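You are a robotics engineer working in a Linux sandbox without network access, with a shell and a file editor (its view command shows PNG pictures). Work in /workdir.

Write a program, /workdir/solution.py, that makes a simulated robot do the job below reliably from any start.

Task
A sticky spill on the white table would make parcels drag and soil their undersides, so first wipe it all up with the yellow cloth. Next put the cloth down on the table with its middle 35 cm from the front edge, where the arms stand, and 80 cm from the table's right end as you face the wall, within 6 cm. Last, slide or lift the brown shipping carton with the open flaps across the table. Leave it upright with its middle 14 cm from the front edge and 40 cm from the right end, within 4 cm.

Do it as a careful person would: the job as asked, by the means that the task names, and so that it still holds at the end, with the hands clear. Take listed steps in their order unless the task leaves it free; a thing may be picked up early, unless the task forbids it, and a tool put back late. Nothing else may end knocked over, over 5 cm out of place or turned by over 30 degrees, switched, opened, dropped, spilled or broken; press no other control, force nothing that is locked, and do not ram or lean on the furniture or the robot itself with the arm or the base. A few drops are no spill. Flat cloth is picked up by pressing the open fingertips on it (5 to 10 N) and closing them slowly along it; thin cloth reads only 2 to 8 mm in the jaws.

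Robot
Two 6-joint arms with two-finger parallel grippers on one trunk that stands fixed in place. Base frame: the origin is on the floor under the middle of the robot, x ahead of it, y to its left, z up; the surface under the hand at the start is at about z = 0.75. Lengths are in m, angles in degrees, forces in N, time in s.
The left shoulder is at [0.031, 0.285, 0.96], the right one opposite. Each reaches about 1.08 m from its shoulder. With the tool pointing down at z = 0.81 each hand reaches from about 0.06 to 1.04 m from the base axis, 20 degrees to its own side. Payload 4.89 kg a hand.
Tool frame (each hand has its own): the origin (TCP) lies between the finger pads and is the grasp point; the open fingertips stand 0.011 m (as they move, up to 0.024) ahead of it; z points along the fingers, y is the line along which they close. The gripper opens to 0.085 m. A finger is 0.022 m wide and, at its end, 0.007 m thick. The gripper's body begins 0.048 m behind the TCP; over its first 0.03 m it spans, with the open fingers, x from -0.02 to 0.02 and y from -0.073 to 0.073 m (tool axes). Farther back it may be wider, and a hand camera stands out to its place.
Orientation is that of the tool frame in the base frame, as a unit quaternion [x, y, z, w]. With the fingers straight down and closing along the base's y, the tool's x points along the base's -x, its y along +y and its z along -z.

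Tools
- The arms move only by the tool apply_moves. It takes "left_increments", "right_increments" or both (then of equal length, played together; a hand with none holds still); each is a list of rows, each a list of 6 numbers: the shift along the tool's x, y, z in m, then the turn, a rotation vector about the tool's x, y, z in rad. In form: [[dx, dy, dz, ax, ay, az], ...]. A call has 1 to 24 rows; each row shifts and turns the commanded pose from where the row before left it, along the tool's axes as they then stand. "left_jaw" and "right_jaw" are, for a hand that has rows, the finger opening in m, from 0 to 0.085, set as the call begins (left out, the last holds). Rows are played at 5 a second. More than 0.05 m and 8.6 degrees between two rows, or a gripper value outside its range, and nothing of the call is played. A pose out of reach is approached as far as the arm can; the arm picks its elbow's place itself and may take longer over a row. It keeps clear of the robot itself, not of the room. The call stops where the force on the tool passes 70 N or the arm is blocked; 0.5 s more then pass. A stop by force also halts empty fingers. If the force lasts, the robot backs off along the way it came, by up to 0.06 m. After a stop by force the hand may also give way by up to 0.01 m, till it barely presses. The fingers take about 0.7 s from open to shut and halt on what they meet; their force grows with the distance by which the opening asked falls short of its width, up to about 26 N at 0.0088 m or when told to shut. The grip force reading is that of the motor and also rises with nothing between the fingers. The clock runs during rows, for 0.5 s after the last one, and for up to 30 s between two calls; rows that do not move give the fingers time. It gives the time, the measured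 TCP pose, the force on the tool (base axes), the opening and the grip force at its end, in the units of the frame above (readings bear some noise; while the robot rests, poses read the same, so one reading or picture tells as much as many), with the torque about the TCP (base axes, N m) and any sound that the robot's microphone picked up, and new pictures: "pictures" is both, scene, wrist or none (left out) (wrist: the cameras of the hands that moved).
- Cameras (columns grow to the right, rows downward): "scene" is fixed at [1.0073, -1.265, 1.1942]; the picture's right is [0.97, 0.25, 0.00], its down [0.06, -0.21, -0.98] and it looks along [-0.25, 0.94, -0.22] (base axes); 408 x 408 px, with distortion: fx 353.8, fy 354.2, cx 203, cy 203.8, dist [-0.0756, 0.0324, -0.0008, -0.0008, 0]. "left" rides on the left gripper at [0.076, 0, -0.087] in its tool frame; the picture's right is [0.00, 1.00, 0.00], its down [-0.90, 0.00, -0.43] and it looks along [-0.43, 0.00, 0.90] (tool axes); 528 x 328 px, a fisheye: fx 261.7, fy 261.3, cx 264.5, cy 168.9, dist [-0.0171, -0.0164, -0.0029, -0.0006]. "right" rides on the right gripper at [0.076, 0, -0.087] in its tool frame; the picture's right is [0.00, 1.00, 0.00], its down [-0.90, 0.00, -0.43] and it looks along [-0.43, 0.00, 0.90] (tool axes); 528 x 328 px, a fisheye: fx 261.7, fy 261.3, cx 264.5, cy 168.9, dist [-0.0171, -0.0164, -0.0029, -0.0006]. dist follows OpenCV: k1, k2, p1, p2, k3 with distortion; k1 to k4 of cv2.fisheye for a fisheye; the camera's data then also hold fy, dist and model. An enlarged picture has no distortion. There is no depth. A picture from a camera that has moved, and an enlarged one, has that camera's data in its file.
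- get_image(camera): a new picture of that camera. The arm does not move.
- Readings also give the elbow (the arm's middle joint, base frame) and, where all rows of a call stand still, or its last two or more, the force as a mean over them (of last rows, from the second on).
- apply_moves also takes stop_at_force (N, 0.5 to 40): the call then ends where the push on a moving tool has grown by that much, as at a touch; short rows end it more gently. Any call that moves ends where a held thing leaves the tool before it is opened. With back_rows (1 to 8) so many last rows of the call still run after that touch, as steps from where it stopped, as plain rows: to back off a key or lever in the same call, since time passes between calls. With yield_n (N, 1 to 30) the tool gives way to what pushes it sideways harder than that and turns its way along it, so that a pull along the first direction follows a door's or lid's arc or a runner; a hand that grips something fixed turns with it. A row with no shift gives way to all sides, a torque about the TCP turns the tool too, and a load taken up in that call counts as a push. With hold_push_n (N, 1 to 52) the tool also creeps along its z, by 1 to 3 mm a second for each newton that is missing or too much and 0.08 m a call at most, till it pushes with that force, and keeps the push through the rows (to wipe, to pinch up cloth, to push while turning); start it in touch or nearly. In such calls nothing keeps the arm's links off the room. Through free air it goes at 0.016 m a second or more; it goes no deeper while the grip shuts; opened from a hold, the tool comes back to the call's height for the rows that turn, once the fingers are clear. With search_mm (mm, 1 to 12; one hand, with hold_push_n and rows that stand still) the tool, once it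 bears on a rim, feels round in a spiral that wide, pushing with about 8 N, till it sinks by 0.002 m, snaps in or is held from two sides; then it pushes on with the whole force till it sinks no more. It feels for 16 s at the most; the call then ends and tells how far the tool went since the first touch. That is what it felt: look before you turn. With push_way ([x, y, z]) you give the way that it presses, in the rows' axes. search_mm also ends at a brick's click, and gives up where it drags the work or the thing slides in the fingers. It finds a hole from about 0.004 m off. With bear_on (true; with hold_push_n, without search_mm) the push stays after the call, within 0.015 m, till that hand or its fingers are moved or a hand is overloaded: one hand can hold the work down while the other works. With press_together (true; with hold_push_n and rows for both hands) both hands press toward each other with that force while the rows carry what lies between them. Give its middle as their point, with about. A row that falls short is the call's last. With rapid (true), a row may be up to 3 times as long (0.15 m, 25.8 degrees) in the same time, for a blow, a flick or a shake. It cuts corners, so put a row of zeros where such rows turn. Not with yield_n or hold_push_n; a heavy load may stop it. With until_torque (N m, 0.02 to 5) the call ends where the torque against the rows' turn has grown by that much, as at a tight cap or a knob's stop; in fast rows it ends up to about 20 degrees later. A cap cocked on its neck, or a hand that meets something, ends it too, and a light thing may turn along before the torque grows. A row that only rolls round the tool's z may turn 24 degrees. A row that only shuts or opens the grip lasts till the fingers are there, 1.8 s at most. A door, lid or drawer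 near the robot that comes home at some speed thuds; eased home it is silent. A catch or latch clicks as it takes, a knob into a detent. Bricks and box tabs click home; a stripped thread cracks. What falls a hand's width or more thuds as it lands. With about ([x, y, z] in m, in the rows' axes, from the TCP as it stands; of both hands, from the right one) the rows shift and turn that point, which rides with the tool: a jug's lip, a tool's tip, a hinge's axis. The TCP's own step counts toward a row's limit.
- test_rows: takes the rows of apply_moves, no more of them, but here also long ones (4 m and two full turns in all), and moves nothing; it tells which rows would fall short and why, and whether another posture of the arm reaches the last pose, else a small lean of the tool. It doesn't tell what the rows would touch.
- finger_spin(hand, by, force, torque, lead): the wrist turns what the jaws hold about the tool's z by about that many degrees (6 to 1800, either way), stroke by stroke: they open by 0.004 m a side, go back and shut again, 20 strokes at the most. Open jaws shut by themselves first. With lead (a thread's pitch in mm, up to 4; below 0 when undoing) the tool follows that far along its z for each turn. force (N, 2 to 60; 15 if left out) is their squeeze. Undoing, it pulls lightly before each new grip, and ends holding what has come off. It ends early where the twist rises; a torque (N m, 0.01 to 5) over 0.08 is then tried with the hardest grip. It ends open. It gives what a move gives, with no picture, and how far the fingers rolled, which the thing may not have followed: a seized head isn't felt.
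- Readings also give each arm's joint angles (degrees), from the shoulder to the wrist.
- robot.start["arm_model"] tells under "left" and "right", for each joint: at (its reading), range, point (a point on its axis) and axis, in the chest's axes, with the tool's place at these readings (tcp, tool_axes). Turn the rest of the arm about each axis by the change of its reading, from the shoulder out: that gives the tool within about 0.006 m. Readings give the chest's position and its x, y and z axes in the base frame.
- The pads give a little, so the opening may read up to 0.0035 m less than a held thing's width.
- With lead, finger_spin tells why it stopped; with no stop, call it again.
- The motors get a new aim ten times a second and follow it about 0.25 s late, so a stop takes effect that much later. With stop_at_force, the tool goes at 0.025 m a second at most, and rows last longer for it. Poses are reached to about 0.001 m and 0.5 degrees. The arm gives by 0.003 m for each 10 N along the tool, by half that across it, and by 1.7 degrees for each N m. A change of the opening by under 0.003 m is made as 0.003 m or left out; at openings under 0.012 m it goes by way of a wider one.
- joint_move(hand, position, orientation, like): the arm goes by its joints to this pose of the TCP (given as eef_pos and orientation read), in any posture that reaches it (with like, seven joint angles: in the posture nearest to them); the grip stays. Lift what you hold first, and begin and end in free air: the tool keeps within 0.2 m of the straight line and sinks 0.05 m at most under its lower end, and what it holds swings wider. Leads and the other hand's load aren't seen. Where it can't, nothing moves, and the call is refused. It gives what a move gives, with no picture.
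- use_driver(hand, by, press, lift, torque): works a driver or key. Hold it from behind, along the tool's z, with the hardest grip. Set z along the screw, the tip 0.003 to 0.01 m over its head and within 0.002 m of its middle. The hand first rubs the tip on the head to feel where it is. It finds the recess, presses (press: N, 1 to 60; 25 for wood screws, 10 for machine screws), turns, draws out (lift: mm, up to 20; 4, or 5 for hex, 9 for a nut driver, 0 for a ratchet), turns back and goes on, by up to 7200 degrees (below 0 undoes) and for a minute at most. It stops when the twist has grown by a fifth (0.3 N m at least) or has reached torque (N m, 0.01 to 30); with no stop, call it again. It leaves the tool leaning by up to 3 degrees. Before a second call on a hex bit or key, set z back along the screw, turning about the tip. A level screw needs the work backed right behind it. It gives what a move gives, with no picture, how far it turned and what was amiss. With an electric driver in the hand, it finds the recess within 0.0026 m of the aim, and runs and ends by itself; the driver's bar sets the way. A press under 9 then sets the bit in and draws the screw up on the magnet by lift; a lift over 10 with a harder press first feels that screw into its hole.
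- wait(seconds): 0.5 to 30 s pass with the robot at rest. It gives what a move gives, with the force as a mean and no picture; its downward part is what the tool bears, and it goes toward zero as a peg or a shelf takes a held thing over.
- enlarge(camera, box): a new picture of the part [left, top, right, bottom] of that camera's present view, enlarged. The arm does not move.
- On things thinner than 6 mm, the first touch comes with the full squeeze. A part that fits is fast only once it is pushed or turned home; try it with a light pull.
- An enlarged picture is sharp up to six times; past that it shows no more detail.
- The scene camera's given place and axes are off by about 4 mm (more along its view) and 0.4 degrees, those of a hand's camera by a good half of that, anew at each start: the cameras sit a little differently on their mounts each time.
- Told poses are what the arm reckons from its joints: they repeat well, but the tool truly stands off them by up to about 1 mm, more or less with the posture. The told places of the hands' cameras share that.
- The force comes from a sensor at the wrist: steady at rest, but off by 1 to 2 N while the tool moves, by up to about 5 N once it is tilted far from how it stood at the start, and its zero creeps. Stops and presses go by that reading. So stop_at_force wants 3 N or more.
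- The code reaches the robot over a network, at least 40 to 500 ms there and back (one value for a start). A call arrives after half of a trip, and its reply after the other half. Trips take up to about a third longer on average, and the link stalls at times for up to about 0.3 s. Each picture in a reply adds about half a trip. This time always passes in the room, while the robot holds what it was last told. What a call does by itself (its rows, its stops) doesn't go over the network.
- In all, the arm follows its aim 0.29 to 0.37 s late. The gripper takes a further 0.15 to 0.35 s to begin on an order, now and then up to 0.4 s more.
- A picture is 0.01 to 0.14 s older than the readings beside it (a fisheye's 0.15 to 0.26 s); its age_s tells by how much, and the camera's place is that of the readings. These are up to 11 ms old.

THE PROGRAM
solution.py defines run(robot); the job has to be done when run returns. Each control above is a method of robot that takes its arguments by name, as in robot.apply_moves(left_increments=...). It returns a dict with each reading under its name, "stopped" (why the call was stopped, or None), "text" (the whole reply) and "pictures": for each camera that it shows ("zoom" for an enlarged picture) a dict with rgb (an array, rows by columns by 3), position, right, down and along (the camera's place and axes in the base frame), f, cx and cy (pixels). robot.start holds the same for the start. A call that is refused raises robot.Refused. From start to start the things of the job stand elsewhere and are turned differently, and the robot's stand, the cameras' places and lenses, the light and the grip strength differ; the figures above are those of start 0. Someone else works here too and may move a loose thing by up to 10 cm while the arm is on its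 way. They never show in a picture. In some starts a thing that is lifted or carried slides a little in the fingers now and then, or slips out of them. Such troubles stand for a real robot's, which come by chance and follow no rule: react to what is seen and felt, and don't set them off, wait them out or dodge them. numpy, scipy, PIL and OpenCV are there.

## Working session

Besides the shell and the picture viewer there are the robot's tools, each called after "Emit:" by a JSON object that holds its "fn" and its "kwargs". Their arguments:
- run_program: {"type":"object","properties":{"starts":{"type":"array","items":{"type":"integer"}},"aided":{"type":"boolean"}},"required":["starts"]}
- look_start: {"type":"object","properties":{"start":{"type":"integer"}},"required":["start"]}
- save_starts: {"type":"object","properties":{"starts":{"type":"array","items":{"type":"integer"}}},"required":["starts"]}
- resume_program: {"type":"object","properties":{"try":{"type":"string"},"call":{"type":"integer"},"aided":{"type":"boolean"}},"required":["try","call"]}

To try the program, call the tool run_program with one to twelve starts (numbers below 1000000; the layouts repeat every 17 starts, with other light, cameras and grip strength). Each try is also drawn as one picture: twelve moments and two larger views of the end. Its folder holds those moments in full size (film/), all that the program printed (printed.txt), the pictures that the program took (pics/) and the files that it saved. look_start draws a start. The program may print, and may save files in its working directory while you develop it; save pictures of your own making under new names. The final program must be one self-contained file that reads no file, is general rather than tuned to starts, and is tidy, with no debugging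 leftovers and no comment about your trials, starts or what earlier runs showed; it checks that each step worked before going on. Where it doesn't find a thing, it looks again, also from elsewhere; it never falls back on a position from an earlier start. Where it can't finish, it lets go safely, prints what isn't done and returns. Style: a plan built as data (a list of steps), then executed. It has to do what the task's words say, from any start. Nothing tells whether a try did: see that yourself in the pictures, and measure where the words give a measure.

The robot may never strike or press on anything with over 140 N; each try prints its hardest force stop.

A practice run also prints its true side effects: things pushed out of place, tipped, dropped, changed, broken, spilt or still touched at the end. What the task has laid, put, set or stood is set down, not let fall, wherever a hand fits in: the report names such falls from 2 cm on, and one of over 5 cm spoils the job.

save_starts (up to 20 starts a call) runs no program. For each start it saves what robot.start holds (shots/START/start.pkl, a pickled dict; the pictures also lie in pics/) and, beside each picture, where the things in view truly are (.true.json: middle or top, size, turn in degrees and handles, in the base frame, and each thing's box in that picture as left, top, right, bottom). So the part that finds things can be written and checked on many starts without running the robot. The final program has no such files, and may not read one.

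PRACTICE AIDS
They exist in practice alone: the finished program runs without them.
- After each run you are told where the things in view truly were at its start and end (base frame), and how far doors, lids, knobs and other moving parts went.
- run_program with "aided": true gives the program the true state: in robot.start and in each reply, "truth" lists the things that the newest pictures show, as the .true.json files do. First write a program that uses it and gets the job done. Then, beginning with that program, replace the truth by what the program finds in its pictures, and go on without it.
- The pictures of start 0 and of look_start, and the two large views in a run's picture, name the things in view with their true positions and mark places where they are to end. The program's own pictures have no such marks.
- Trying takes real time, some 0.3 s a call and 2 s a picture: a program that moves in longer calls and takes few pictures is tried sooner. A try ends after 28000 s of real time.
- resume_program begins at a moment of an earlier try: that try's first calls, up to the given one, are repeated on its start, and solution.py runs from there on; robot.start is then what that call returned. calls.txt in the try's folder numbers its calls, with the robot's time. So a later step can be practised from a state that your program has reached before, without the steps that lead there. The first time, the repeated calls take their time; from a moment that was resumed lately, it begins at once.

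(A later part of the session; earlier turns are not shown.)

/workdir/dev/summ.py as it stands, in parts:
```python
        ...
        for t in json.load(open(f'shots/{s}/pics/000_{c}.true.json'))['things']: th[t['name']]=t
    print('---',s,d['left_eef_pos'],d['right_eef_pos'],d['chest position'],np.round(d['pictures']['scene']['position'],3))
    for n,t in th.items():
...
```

View /workdir/dev/m0.png

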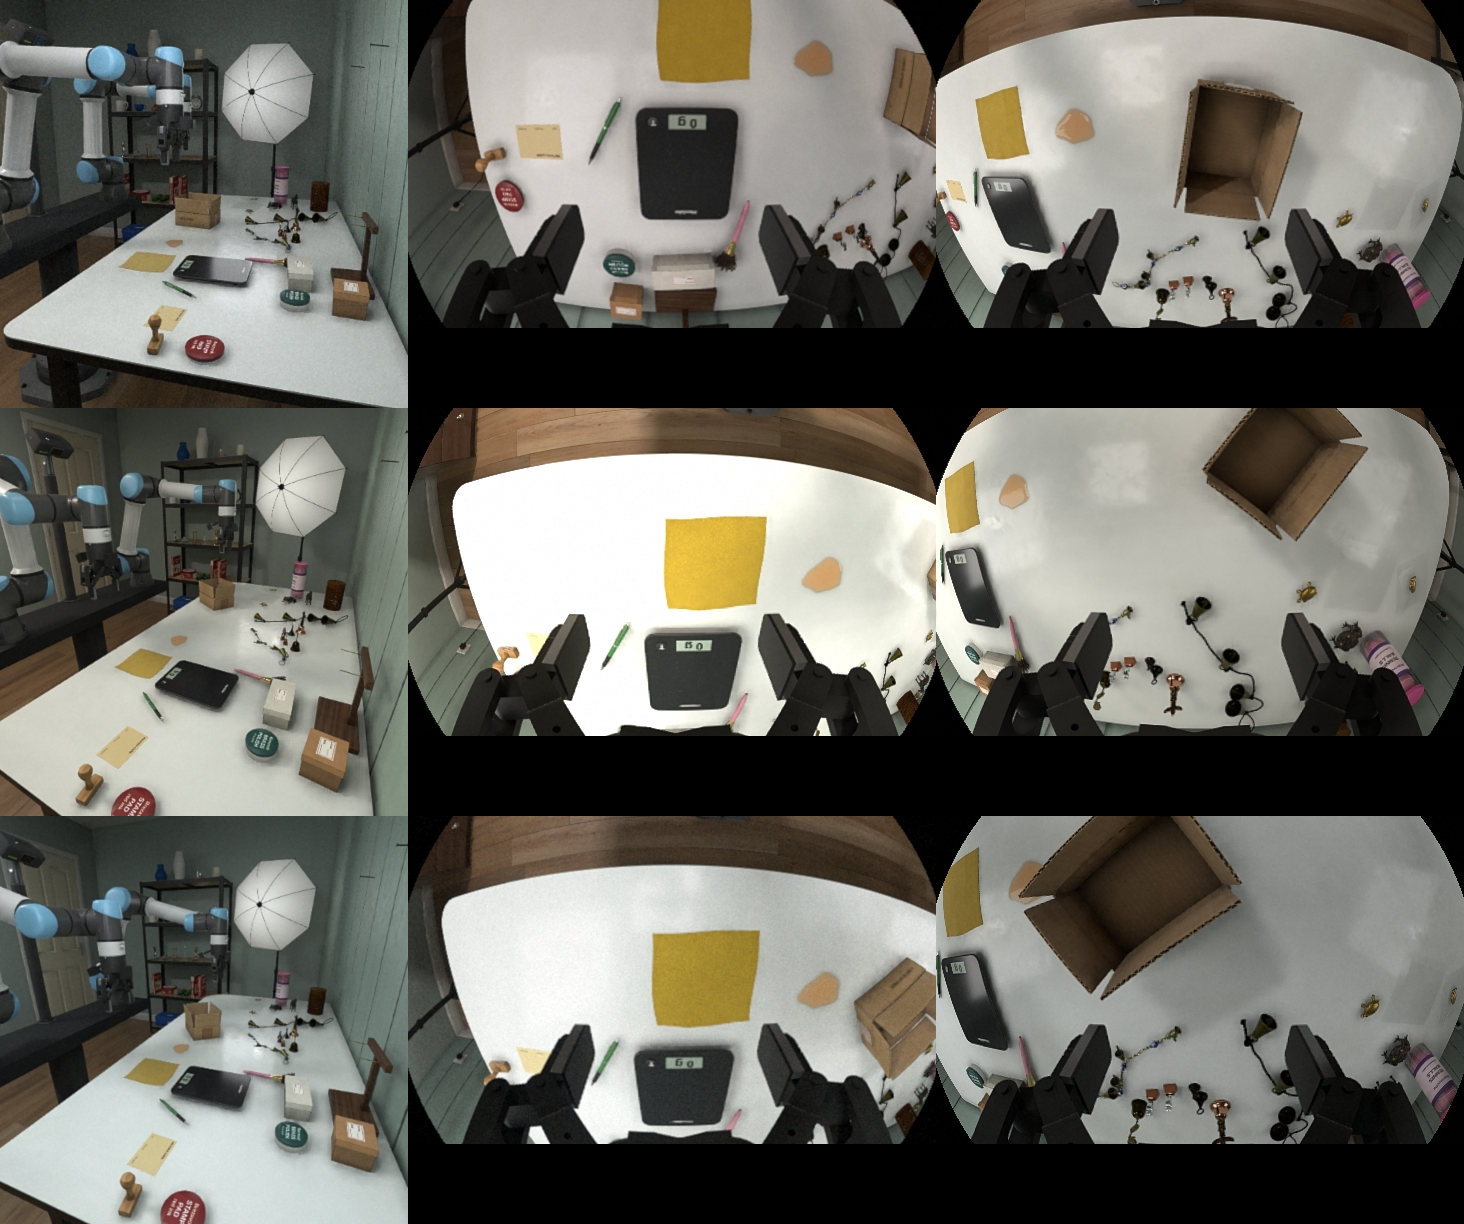

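View /workdir/dev/m3.png

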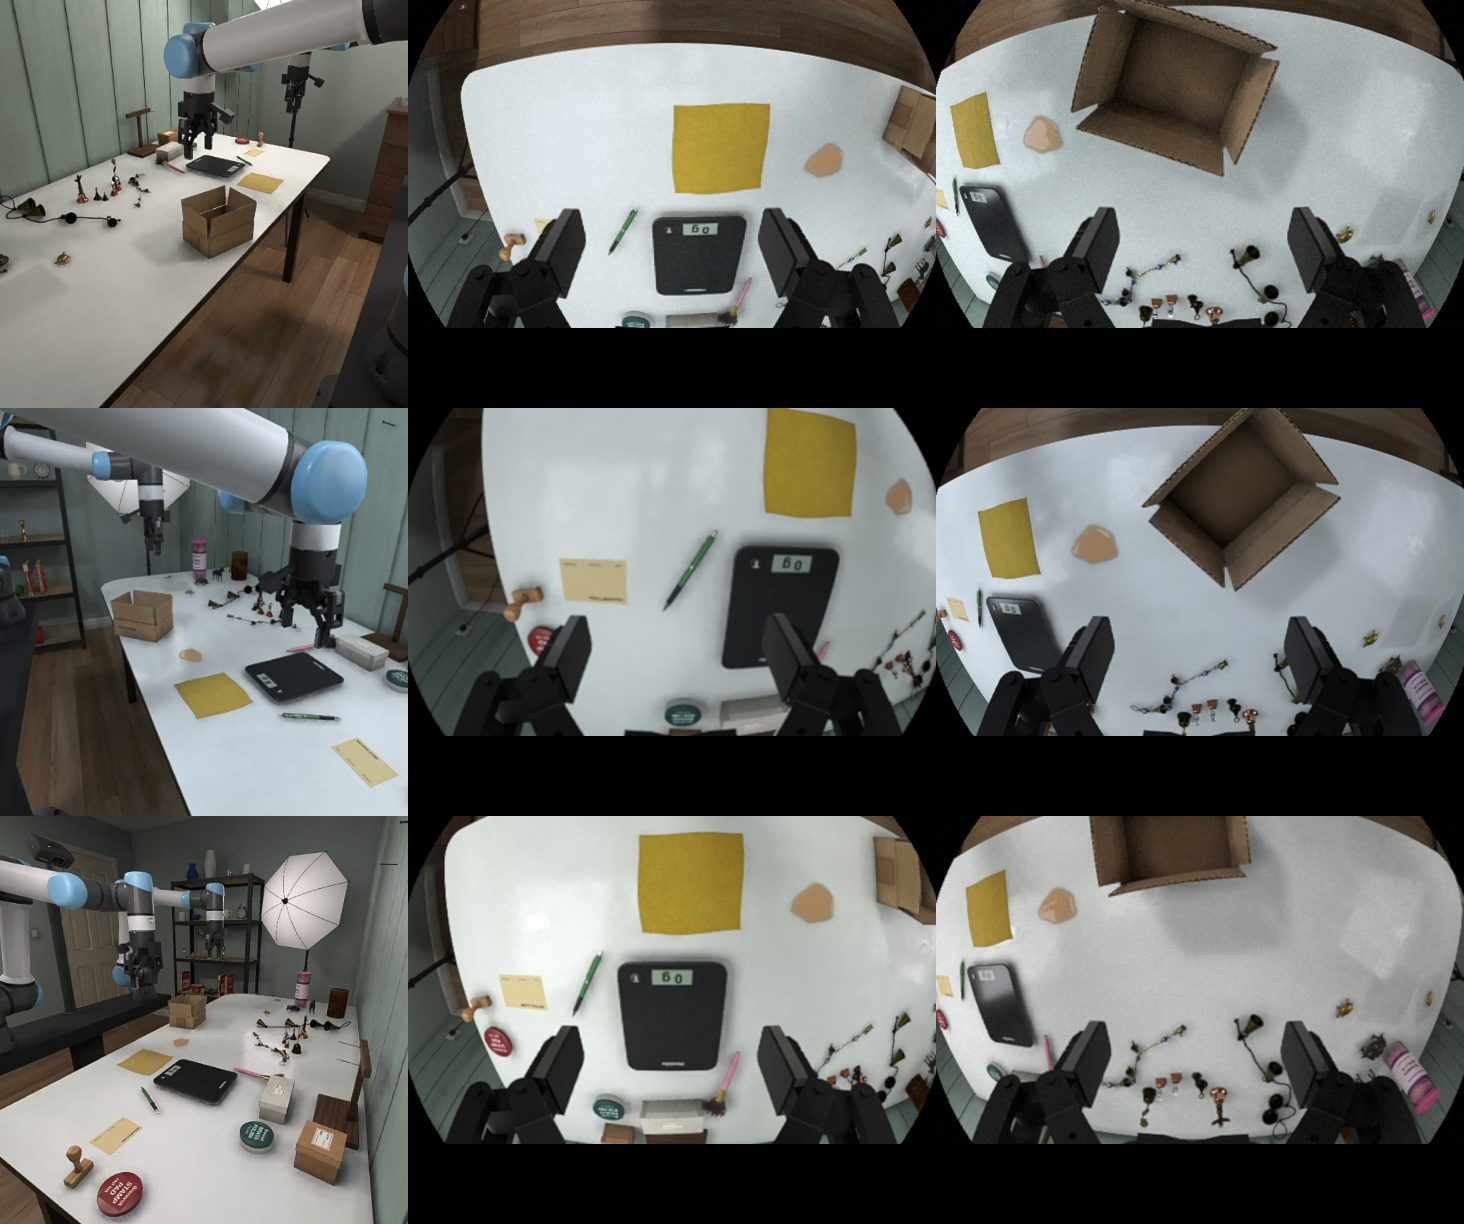

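View /workdir/dev/m6.png

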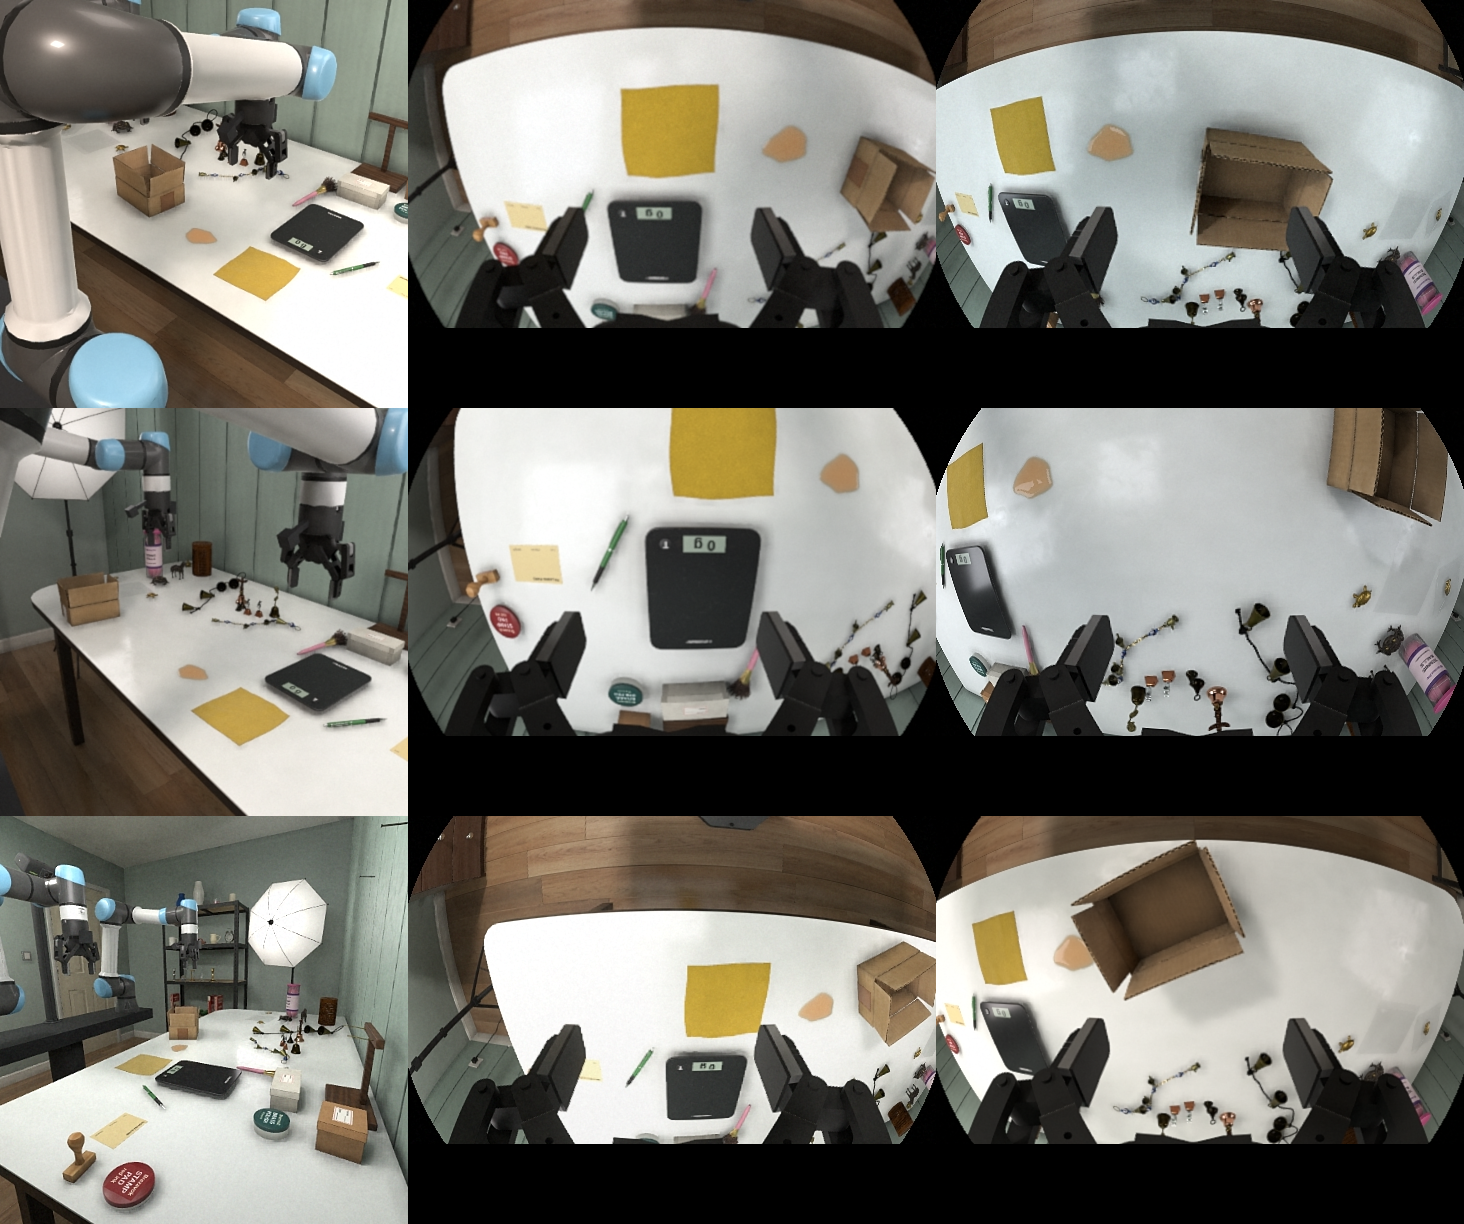

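View /workdir/dev/m9.png

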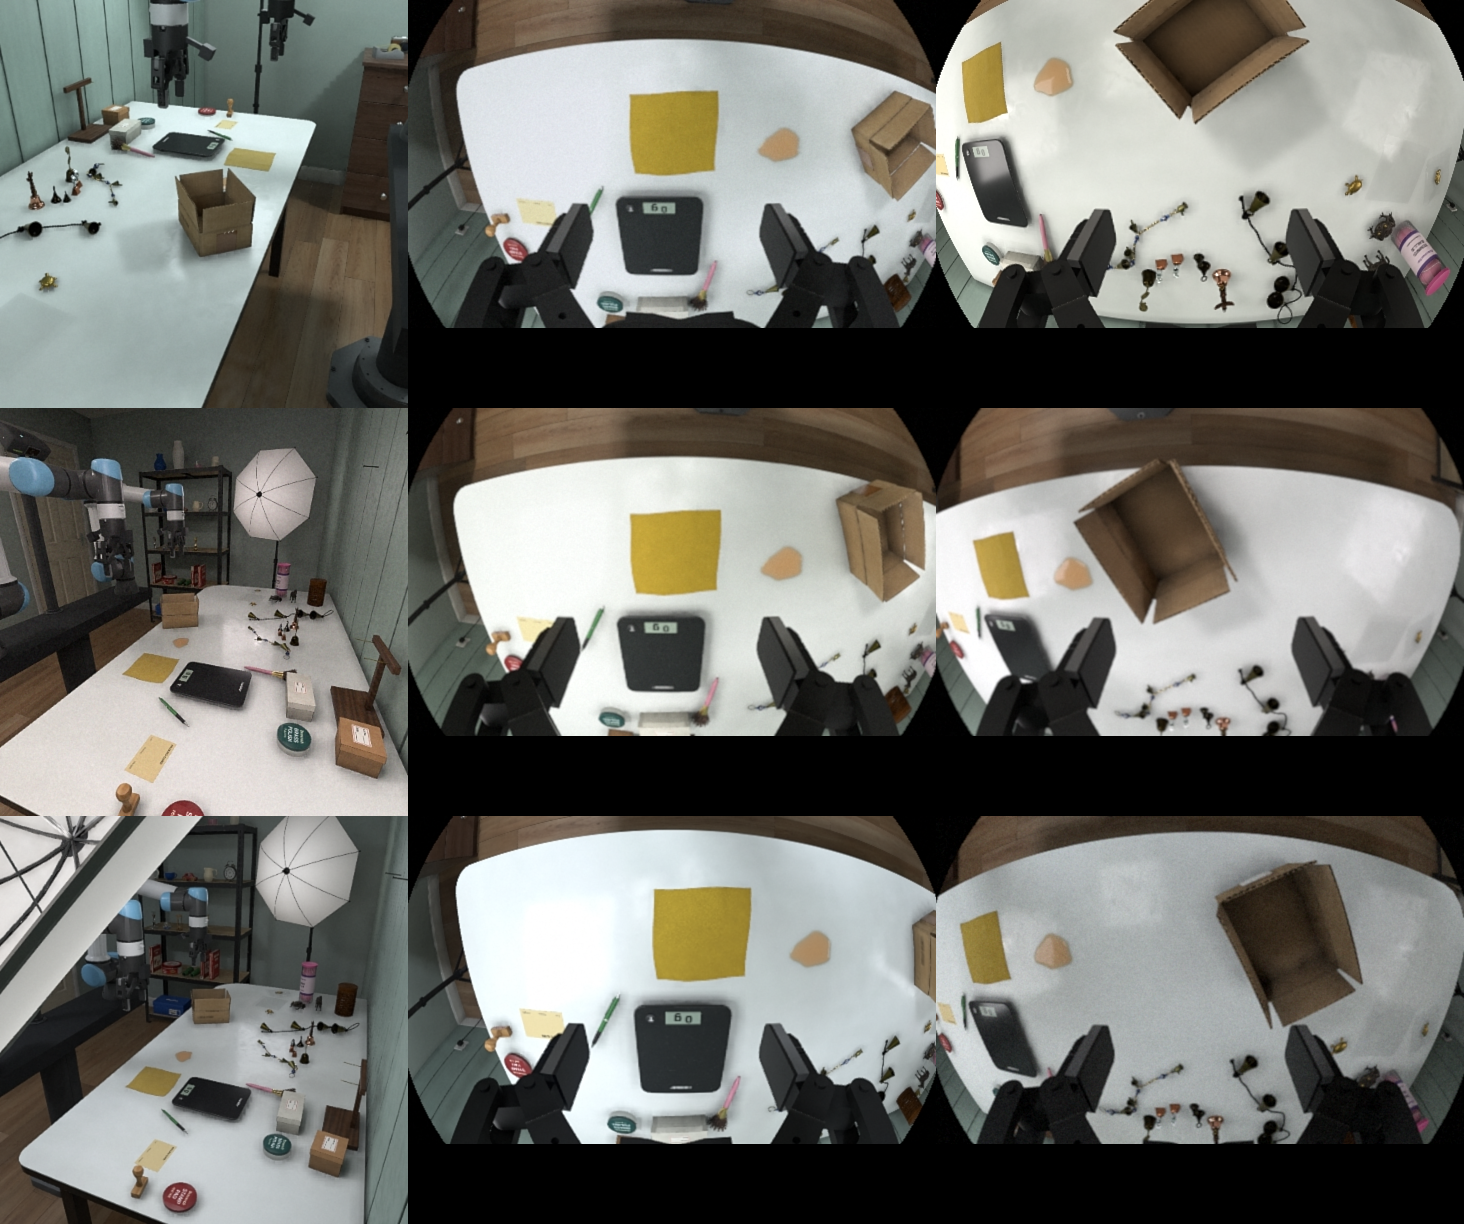

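```bash
cd /workdir; cat > dev/geo.py <<'E'
import pickle, json, numpy as np, cv2
from PIL import Image
def project(cam, pts):
    d=np.asarray(pts,float)-cam['position']
    x,y,z=d@cam['right'],d@cam['down'],d@cam['along']
    k=cam.get('dist'); m=cam.get('model')
    if m=='fisheye':
        r=np.hypot(x,y); t=np.arctan2(r,z); t2=t*t
        td=t*(1+t2*(k[0]+t2*(k[1]+t2*(k[2]+t2*k[3]))))
        s=td/np.maximum(r,1e-9); a,b=x*s,y*s; ok=t<1.15
    else:
        zz=np.maximum(z,1e-6); a,b=x/zz,y/zz; r2=a*a+b*b; ok=(z>0.01)&(r2<1.0)
        if m=='radial':
            g=1+r2*(k[0]+r2*(k[1]+r2*k[4]))
            a,b=a*g+2*k[2]*a*b+k[3]*(r2+2*a*a), b*g+k[2]*(r2+2*b*b)+2*k[3]*a*b
    u=cam['cx']+cam['f']*a; v=cam['cy']+cam.get('fy',cam['f'])*b
    h,w=cam['rgb'].shape[:2]
    return u,v,ok&(u>=0)&(u<=w-1)&(v>=0)&(v<=h-1)
def ortho(cam,z=0.75,x0=0.3,x1=1.1,y0=-0.85,y1=0.8,res=0.002):
    xs=np.arange(x1,x0,-res); ys=np.arange(y1,y0,-res)
    X,Y=np.meshgrid(xs,ys,indexing='ij')
    u,v,ok=project(cam,np.stack([X,Y,np.full_like(X,z)],-1))
    im=cv2.remap(np.ascontiguousarray(cam['rgb']),u.astype('f4'),v.astype('f4'),cv2.INTER_LINEAR)
    im[~ok]=0
    return im
def load(s): return pickle.load(open(f'/workdir/shots/{s}/start.pkl','rb'))
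def truth(s):
    th={}
    for c in ('scene','left','right'):
        for t in json.load(open(f'/workdir/shots/{s}/pics/000_{c}.true.json'))['things']: th[t['name']]=t
    return th
def loadpic(path):
    c=json.load(open(path.replace('.png','.json')))
    c={k:(np.array(v) if isinstance(v,list) else v) for k,v in c.items()}
    c['rgb']=np.array(Image.open(path).convert('RGB'))
    return c
E
cat > dev/o1.py <<'E'
import sys; sys.path.insert(0,'dev')
from geo import *
rows=[]
for s in (0,6,8):
    d=load(s); r=[]
    for c in ('left','right'):
        im=ortho(d['pictures'][c])
        for x in np.arange(0.4,1.1,0.1):
            i=int(round((1.1-x)/0.002)); im[i,::4]=(255,0,0); cv2.putText(im,f'{x:.1f}',(0,i),0,0.35,(255,0,0))
        for y in np.arange(-0.8,0.8,0.1):
            j=int(round((0.8-y)/0.002)); im[::4,j]=(255,0,0); cv2.putText(im,f'{y:.1f}',(j,395),0,0.35,(255,255,0))
        r.append(im)
    rows.append(np.hstack(r))
Image.fromarray(np.vstack(rows)).save('dev/o.png')
E
python3 dev/o1.py
```

```text
(no output)
```

View /workdir/dev/o.png

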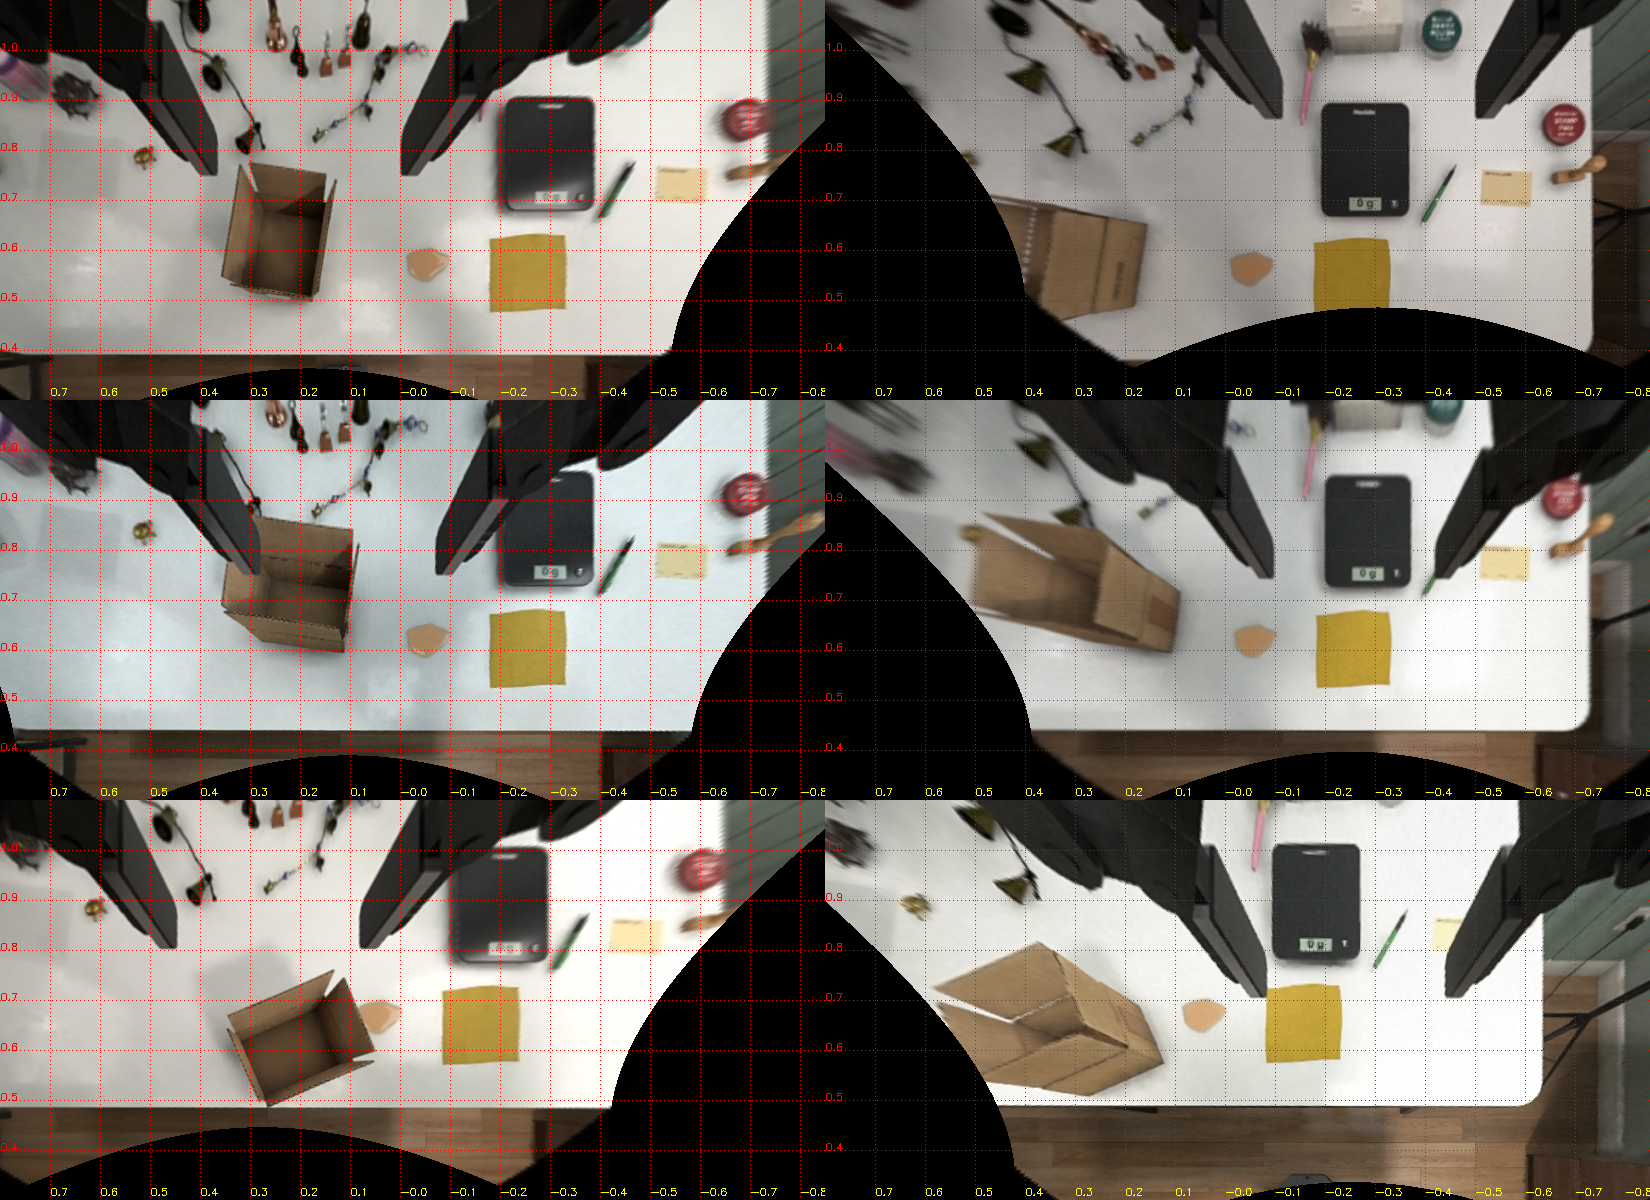

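```bash
cd /workdir; cat > dev/lib.py <<'E'
import numpy as np, cv2
from scipy.spatial.transform import Rotation as Rot
from PIL import Image
np.set_printoptions(precision=4, suppress=True)
def down(yaw=0.0, tilt=0.0):
    return Rot.from_euler('z',yaw,degrees=True)*Rot.from_euler('y',tilt,degrees=True)*Rot.from_quat([0,1,0,0])
class R:
    def __init__(s,robot): s.r=robot; s.o=robot.start; s.n=0
    def pose(s,h): return np.array(s.o[h+'_eef_pos']),Rot.from_quat(s.o[h+'_orientation'])
    def log(s,h,tag=''):
        o=s.o; s.n+=1
        print(s.n,tag,h,'t',o['time'],'p',o[h+'_eef_pos'],'F',o[h+'_contact_force'],'T',o[h+'_ft_torque'],'w',o[h+'_gripper_width'],'g',o[h+'_finger_force'],'stop',o['stopped'])
        extra=[l for l in o['text'].split('\n') if not l.startswith(('left_','right_','time','chest'))]
        if extra: print('    ',extra)
    def call(s,h,rows,jaw=None,tag='',**kw):
        a={h+'_increments':[list(map(float,r)) for r in rows]}
        if jaw is not None: a[h+'_jaw']=float(jaw)
        s.o=s.r.apply_moves(**a,**kw); s.log(h,tag); return s.o
    def rows(s,h,wps,step=0.04,ang=8):
        p,q=s.pose(h); out=[]
        for p1,q1 in wps:
            p1=np.array(p1,float); q1=q if q1 is None else q1
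            rv=(q.inv()*q1).as_rotvec()
            n=max(1,int(np.ceil(max(np.linalg.norm(p1-p)/step,np.degrees(np.linalg.norm(rv))/ang))))
            dp=(p1-p)/n
            for i in range(n):
                out.append(np.r_[q.inv().apply(dp),rv/n]); q=q*Rot.from_rotvec(rv/n)
            p=p1
        return out
    def go(s,h,p,q=None,step=0.04,**kw): return s.path(h,[(p,q)],step,**kw)
    def path(s,h,wps,step=0.04,pictures=None,**kw):
        rows=s.rows(h,wps,step)
        for i in range(0,len(rows),24):
            k=dict(kw)
            if pictures and i+24>=len(rows): k['pictures']=pictures
            s.call(h,rows[i:i+24],**k)
            if s.o['stopped']: break
        return s.o
    def still(s,h,n=1,**kw): return s.call(h,[[0]*6]*n,**kw)
    def pic(s,c):
        o=s.r.get_image(camera=c); s.n+=1; s.last=o
        s.tr(o); return o['pictures'][c]
    def tr(s,o):
        for t in o.get('truth',[]) or []:
            if t['name'] in('polishing cloth','mailing carton'): print('   TRUTH',{k:v for k,v in t.items() if k not in('box','own_corners')})
            elif 'carton' in t['name']: print('   ',t['name'][15:],t['now'],end='')
        print()
def thing(o,n):
    return [t for t in o['truth'] if t['name']==n][0]
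E
cat > dev/e1.py <<'E'
def run(robot):
    r=R(robot)
    print(robot.start.keys())
    c=np.array(thing(robot.start,'polishing cloth')['centre'])
    r.go('left',[0.45,0.12,1.05],down(-50,0))
    r.go('right',[c[0],c[1],0.80],down(),pictures='wrist')
    r.go('right',[c[0],c[1],0.745],down(),step=0.005,stop_at_force=4)
    r.still('right',3,hold_push_n=7)
    for w in (0.07,0.055,0.04,0.025,0.01,0.0):
        r.still('right',2,hold_push_n=7,jaw=w)
    r.pic('right')
    r.go('right',[c[0],c[1],0.87],down(),step=0.02)
    r.pic('right'); r.pic('left'); r.pic('scene')
    r.go('right',[0.565,-0.13,0.87],down())
    r.go('right',[0.565,-0.13,0.80],down())
    r.go('right',[0.565,-0.13,0.745],down(),step=0.005,stop_at_force=4)
    r.pic('right'); r.pic('left')
    z=r.pose('right')[0][2]
    r.go('right',[0.565,0.02,z],down(),step=0.01,hold_push_n=8)
    r.pic('right'); r.pic('left')
    r.go('right',[0.565,0.02,0.87],down())
    r.go('right',[0.565,-0.2,0.90],down())
    r.pic('right'); r.pic('left')
E
cat dev/lib.py dev/e1.py > solution.py
```

```text
(no output)
```

Emit:
{"fn": "run_program", "kwargs": {"starts": [0], "aided": true}}

```text
start 0: the program ran to its end; ended at 44 s after 27 calls; force stops 0; side effects: polish cloth is still touched; picture: runs/002_start0/film.png
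truly, at the start (base frame, m): polishing cloth middle [0.553, -0.253, 0.751], its own corners [[0.475, -0.179, 0.751], [0.481, -0.326, 0.753], [0.628, -0.324, 0.753], [0.622, -0.177, 0.751]], 100% lying open; white table top top [0.93, 0.27, 0.75], turned -90.0 degrees; mailing carton middle [0.587, 0.227, 0.781], turned -9.0 degrees; table front strip top [0.525, 0.05, 0.75], turned -90.0 degrees; mailing carton front flap middle [0.577, 0.162, 0.848], turned to 6.0 degrees (shut -90.0, open 60.0); mailing carton left flap middle [0.502, 0.24, 0.843], turned to 7.0 degrees (shut -90.0, open 60.0); mailing carton back flap middle [0.597, 0.29, 0.848], turned to 4.0 degrees (shut -90.0, open 60.0); mailing carton right flap middle [0.671, 0.214, 0.843], turned to 5.0 degrees (shut -90.0, open 60.0); postal scale tare button middle [0.694, -0.335, 0.769], slid to -0.0 (shut 0.0, open 0.002); postal scale middle [0.78, -0.28, 0.759], turned -90.0 degrees; pen middle [0.715, -0.425, 0.755], turned -30.0 degrees; packing card middle [0.73, -0.56, 0.75], turned -93.0 degrees; tiny chain bell middle [0.825, 0.167, 0.756], turned to 0.0 degrees (shut 0.0, open 360.0)
truly, at the end (base frame, m): polishing cloth middle [0.566, -0.198, 0.866], its own corners [[0.507, -0.161, 0.837], [0.516, -0.217, 0.827], [0.62, -0.218, 0.835], [0.615, -0.172, 0.832]], 23% lying open; white table top top [0.93, 0.27, 0.75], turned -90.0 degrees; mailing carton middle [0.587, 0.227, 0.781], turned -9.0 degrees; table front strip top [0.525, 0.05, 0.75], turned -90.0 degrees; postal scale tare button middle [0.694, -0.335, 0.769], slid to -0.0 (shut 0.0, open 0.002); mailing carton front flap middle [0.577, 0.162, 0.848], turned to 6.0 degrees (shut -90.0, open 60.0); mailing carton left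 flap middle [0.502, 0.24, 0.843], turned to 7.0 degrees (shut -90.0, open 60.0); postal scale middle [0.78, -0.28, 0.759], turned -90.0 degrees; mailing carton back flap middle [0.597, 0.29, 0.848], turned to 4.0 degrees (shut -90.0, open 60.0); pen middle [0.715, -0.425, 0.755], turned -30.0 degrees; mailing carton right flap middle [0.671, 0.214, 0.843], turned to 5.0 degrees (shut -90.0, open 60.0); packing card middle [0.73, -0.56, 0.75], turned -93.0 degrees; makeup brush middle [0.94, -0.17, 0.766], turned -10.0 degrees
truly, parts that move: mailing carton front flap turns from -90 (shut) to 60 (open) degrees: 6 at the start, 6 to 6 on the way, 6 at the end; mailing carton left flap turns from -90 (shut) to 60 (open) degrees: 7 at the start, 7 to 7 on the way, 7 at the end; mailing carton back flap turns from -90 (shut) to 60 (open) degrees: 4 at the start, 4 to 4 on the way, 4 at the end; mailing carton right flap turns from -90 (shut) to 60 (open) degrees: 5 at the start, 5 to 5 on the way, 5 at the end; postal scale tare button slides from 0 (shut) to 2 (open) mm: -0 at the start, -0 to -0 on the way, -0 at the end; tiny chain bell turns from 0 (shut) to 360 (open) degrees: 0 at the start, 0 to 0 on the way, 0 at the end; medium chain bell turns from 0 (shut) to 360 (open) degrees: -1.3 at the start, -1.3 to -1.3 on the way, -1.3 at the end; large chain bell turns from 0 (shut) to 360 (open) degrees: 0.3 at the start, 0.3 to 0.3 on the way, 0.3 at the end
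: 'mailing carton', 'centre': [0.587, 0.227, 0.781], 'size': [0.168, 0.128, 0.062], 'yaw': -9.0, 'tilt': 0, 'foot_top_z': [0.75, 0.812]}
    front flap 6.0    left flap 7.0    back flap 4.0    right flap 5.0
21  right t 39.1 p [0.5645, 0.0188, 0.7758] F [0.4, -2.3, 8.2] T [-0.05, 0.0, 0.0] w 0.0031 g 8.5 stop None
     ["right joints allow a turn about the tool's z of: [140.0, -200.0]"]
   TRUTH {'name': 'polishing cloth', 'centre': [0.564, 0.01, 0.758], 'corners': [[0.612, -0.038, 0.752], [0.618, 0.048, 0.751], [0.493, 0.041, 0.755], [0.511, -0.02, 0.753]], 'top_z': 0.773, 'lies_open': 0.45}
   TRUTH {'name': 'mailing carton', 'centre': [0.587, 0.227, 0.781], 'size': [0.168, 0.128, 0.062], 'yaw': -9.0, 'tilt': 0, 'foot_top_z': [0.75, 0.812]}
    front flap 6.0    right flap 5.0    left flap 7.0    back flap 4.0
   TRUTH {'name': 'polishing cloth', 'centre': [0.564, 0.011, 0.758], 'corners': [[0.612, -0.037, 0.751], [0.618, 0.048, 0.751], [0.493, 0.041, 0.755], [0.511, -0.02, 0.753]], 'top_z': 0.773, 'lies_open': 0.45}
   TRUTH {'name': 'mailing carton', 'centre': [0.587, 0.227, 0.781], 'size': [0.168, 0.128, 0.062], 'yaw': -9.0, 'tilt': 0, 'foot_top_z': [0.75, 0.812]}
    front flap 6.0    right flap 5.0    left flap 7.0    back flap 4.0
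24  right t 41.1 p [0.5644, 0.0219, 0.867] F [0.0, -0.1, -0.4] T [0.03, 0.0, 0.01] w 0.0031 g 9.3 stop None
     ["right joints allow a turn about the tool's z of: [140.0, -200.0]"]
25  right t 43.5 p [0.5655, -0.2004, 0.9009] F [0.0, -0.1, 0.7] T [0.02, 0.01, 0.0] w 0.0031 g 9.1 stop None
     ["right joints allow a turn about the tool's z of: [160.0, -180.0]"]
   TRUTH {'name': 'polishing cloth', 'centre': [0.566, -0.202, 0.867], 'corners': [[0.635, -0.183, 0.876], [0.499, -0.17, 0.855], [0.501, -0.224, 0.878], [0.626, -0.234, 0.876]], 'top_z': 0.895, 'lies_open': 0.25}
   TRUTH {'name': 'mailing carton', 'centre': [0.587, 0.227, 0.781], 'size': [0.168, 0.128, 0.062], 'yaw': -9.0, 'tilt': 0, 'foot_top_z': [0.75, 0.812]}
    front flap 6.0    left flap 7.0    back flap 4.0    right flap 5.0
   TRUTH {'name': 'polishing cloth', 'centre': [0.566, -0.199, 0.866], 'corners': [[0.631, -0.174, 0.876], [0.504, -0.163, 0.864], [0.498, -0.217, 0.878], [0.626, -0.23, 0.869]], 'top_z': 0.895, 'lies_open': 0.23}
   TRUTH {'name': 'mailing carton', 'centre': [0.587, 0.227, 0.781], 'size': [0.168, 0.128, 0.062], 'yaw': -9.0, 'tilt': 0, 'foot_top_z': [0.75, 0.812]}
    front flap 6.0    left flap 7.0    back flap 4.0    right flap 5.0
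```

```bash
cd /workdir; ls runs/002_start0 runs/002_start0/pics; grep -v -e "joints allow" -e flap -e "mailing carton" runs/002_start0/printed.txt | cut -c1-230; cat > dev/mont.py <<'E'
import sys,glob
from PIL import Image, ImageDraw
out=sys.argv[1]; cols=int(sys.argv[2]); fs=sys.argv[3:]
ims=[Image.open(f).convert('RGB') for f in fs]
W,H=528,328
M=Image.new('RGB',(W*cols,H*((len(ims)+cols-1)//cols)))
for i,(f,im) in enumerate(zip(fs,ims)):
    im.thumbnail((W,H)); ImageDraw.Draw(im).text((2,2),'/'.join(f.split('/')[1::2]) if f.count('/')>2 else f.split('/')[-1],fill=(255,0,0)); M.paste(im,(W*(i%cols),H*(i//cols)))
M.save(out)
E
python3 dev/mont.py dev/o.png 3 $(ls runs/002_start0/pics/*.png | grep -v 000_)
```

```text
runs/002_start0:
calls.txt
film
film.png
pics
printed.txt
solution.py

runs/002_start0/pics:
000_left.json
000_left.png
000_right.json
000_right.png
000_scene.json
000_scene.png
002_right.json
002_right.png
015_right.json
015_right.png
017_right.json
017_right.png
018_left.json
018_left.png
019_scene.json
019_scene.png
024_right.json
024_right.png
025_left.json
025_left.png
027_right.json
027_right.png
028_left.json
028_left.png
032_right.json
032_right.png
033_left.json
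033_left.png
dict_keys(['stopped', 'text', 'time', 'left_eef_pos', 'left_orientation', 'left_contact_force', 'left_ft_torque', 'left_gripper_width', 'left_finger_force', 'left_joint angles', 'left_elbow', 'right_eef_pos', 'right_orientation', 
1  left t 2.2 p [0.4505, 0.1193, 1.0495] F [0.7, -0.1, -0.5] T [0.01, 0.11, 0.01] w 0.0853 g 0.1 stop None
2  right t 4.7 p [0.5529, -0.2526, 0.7997] F [-0.3, 0.0, 0.6] T [0.02, -0.03, 0.0] w 0.0853 g 0.1 stop None
3  right t 7.5 p [0.5534, -0.2526, 0.7618] F [-0.3, 0.2, 2.6] T [-0.02, -0.04, 0.01] w 0.0853 g 0.4 stop stopped in row 10 (right hand): the force on the tool changed by as much as was asked; the commanded pose now lies on the row
4  right t 9.0 p [0.5536, -0.2525, 0.7616] F [-1.9, 0.2, 8.4] T [-0.05, -0.04, 0.01] w 0.0855 g 0.1 stop None
5  right t 11.8 p [0.5538, -0.2531, 0.7668] F [-0.1, 0.1, 9.0] T [-0.01, 0.03, 0.03] w 0.0707 g 1.7 stop None
6  right t 13.7 p [0.5543, -0.2533, 0.7709] F [0.7, 0.5, 7.7] T [0.0, 0.02, 0.03] w 0.0549 g 2.1 stop None
7  right t 15.9 p [0.5539, -0.253, 0.7734] F [0.5, 0.0, 7.7] T [0.06, -0.06, 0.0] w 0.04 g 0.4 stop None
8  right t 18.2 p [0.5536, -0.2532, 0.7747] F [0.9, 0.3, 5.2] T [0.02, 0.0, 0.02] w 0.0252 g 0.5 stop None
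9  right t 20.2 p [0.5539, -0.2532, 0.7751] F [0.3, -0.2, 7.3] T [0.03, 0.05, 0.0] w 0.0099 g 1.0 stop None
10  right t 26.3 p [0.5535, -0.2534, 0.7749] F [-0.5, 0.1, 7.2] T [-0.02, -0.04, 0.01] w 0.0031 g 9.5 stop None
   TRUTH {'name': 'polishing cloth', 'centre': [0.555, -0.257, 0.756], 'corners': [[0.615, -0.205, 0.751], [0.493, -0.196, 0.751], [0.493, -0.287, 0.757], [0.602, -0.313, 0.752]], 'top_z': 0.775, 'lies_open': 0.59}
12  right t 28.5 p [0.5529, -0.2533, 0.8674] F [0.2, 0.2, -0.4] T [-0.02, 0.03, -0.01] w 0.0031 g 8.6 stop None
   TRUTH {'name': 'polishing cloth', 'centre': [0.554, -0.252, 0.836], 'corners': [[0.627, -0.27, 0.842], [0.613, -0.216, 0.845], [0.488, -0.219, 0.806], [0.49, -0.283, 0.847]], 'top_z': 0.862, 'lies_open': 0.28}
   TRUTH {'name': 'polishing cloth', 'centre': [0.554, -0.253, 0.836], 'corners': [[0.625, -0.275, 0.842], [0.615, -0.22, 0.845], [0.487, -0.219, 0.806], [0.491, -0.283, 0.847]], 'top_z': 0.862, 'lies_open': 0.28}
   TRUTH {'name': 'polishing cloth', 'centre': [0.554, -0.252, 0.836], 'corners': [[0.627, -0.27, 0.842], [0.613, -0.217, 0.845], [0.488, -0.219, 0.806], [0.49, -0.283, 0.847]], 'top_z': 0.862, 'lies_open': 0.28}
16  right t 31.1 p [0.5651, -0.1298, 0.8702] F [-0.1, -0.2, 0.4] T [0.05, -0.05, -0.02] w 0.0031 g 8.8 stop None
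17  right t 32.3 p [0.5652, -0.1299, 0.8002] F [-0.1, 0.2, 1.2] T [-0.02, -0.02, 0.01] w 0.0031 g 9.1 stop None
18  right t 34.6 p [0.5661, -0.1293, 0.7763] F [0.3, -0.4, 1.7] T [0.06, 0.01, 0.01] w 0.0031 g 9.1 stop stopped in row 8 (right hand): the force on the tool changed by as much as was asked; the commanded pose now lies on the row'
   TRUTH {'name': 'polishing cloth', 'centre': [0.567, -0.132, 0.758], 'corners': [[0.644, -0.15, 0.751], [0.607, -0.085, 0.752], [0.502, -0.094, 0.757], [0.519, -0.187, 0.752]], 'top_z': 0.777, 'lies_open': 0.45}
   TRUTH {'name': 'polishing cloth', 'centre': [0.567, -0.132, 0.758], 'corners': [[0.644, -0.15, 0.751], [0.607, -0.085, 0.752], [0.502, -0.094, 0.757], [0.519, -0.187, 0.752]], 'top_z': 0.777, 'lies_open': 0.45}
21  right t 39.1 p [0.5645, 0.0188, 0.7758] F [0.4, -2.3, 8.2] T [-0.05, 0.0, 0.0] w 0.0031 g 8.5 stop None
   TRUTH {'name': 'polishing cloth', 'centre': [0.564, 0.01, 0.758], 'corners': [[0.612, -0.038, 0.752], [0.618, 0.048, 0.751], [0.493, 0.041, 0.755], [0.511, -0.02, 0.753]], 'top_z': 0.773, 'lies_open': 0.45}
   TRUTH {'name': 'polishing cloth', 'centre': [0.564, 0.011, 0.758], 'corners': [[0.612, -0.037, 0.751], [0.618, 0.048, 0.751], [0.493, 0.041, 0.755], [0.511, -0.02, 0.753]], 'top_z': 0.773, 'lies_open': 0.45}
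24  right t 41.1 p [0.5644, 0.0219, 0.867] F [0.0, -0.1, -0.4] T [0.03, 0.0, 0.01] w 0.0031 g 9.3 stop None
25  right t 43.5 p [0.5655, -0.2004, 0.9009] F [0.0, -0.1, 0.7] T [0.02, 0.01, 0.0] w 0.0031 g 9.1 stop None
   TRUTH {'name': 'polishing cloth', 'centre': [0.566, -0.202, 0.867], 'corners': [[0.635, -0.183, 0.876], [0.499, -0.17, 0.855], [0.501, -0.224, 0.878], [0.626, -0.234, 0.876]], 'top_z': 0.895, 'lies_open': 0.25}
   TRUTH {'name': 'polishing cloth', 'centre': [0.566, -0.199, 0.866], 'corners': [[0.631, -0.174, 0.876], [0.504, -0.163, 0.864], [0.498, -0.217, 0.878], [0.626, -0.23, 0.869]], 'top_z': 0.895, 'lies_open': 0.23}
```

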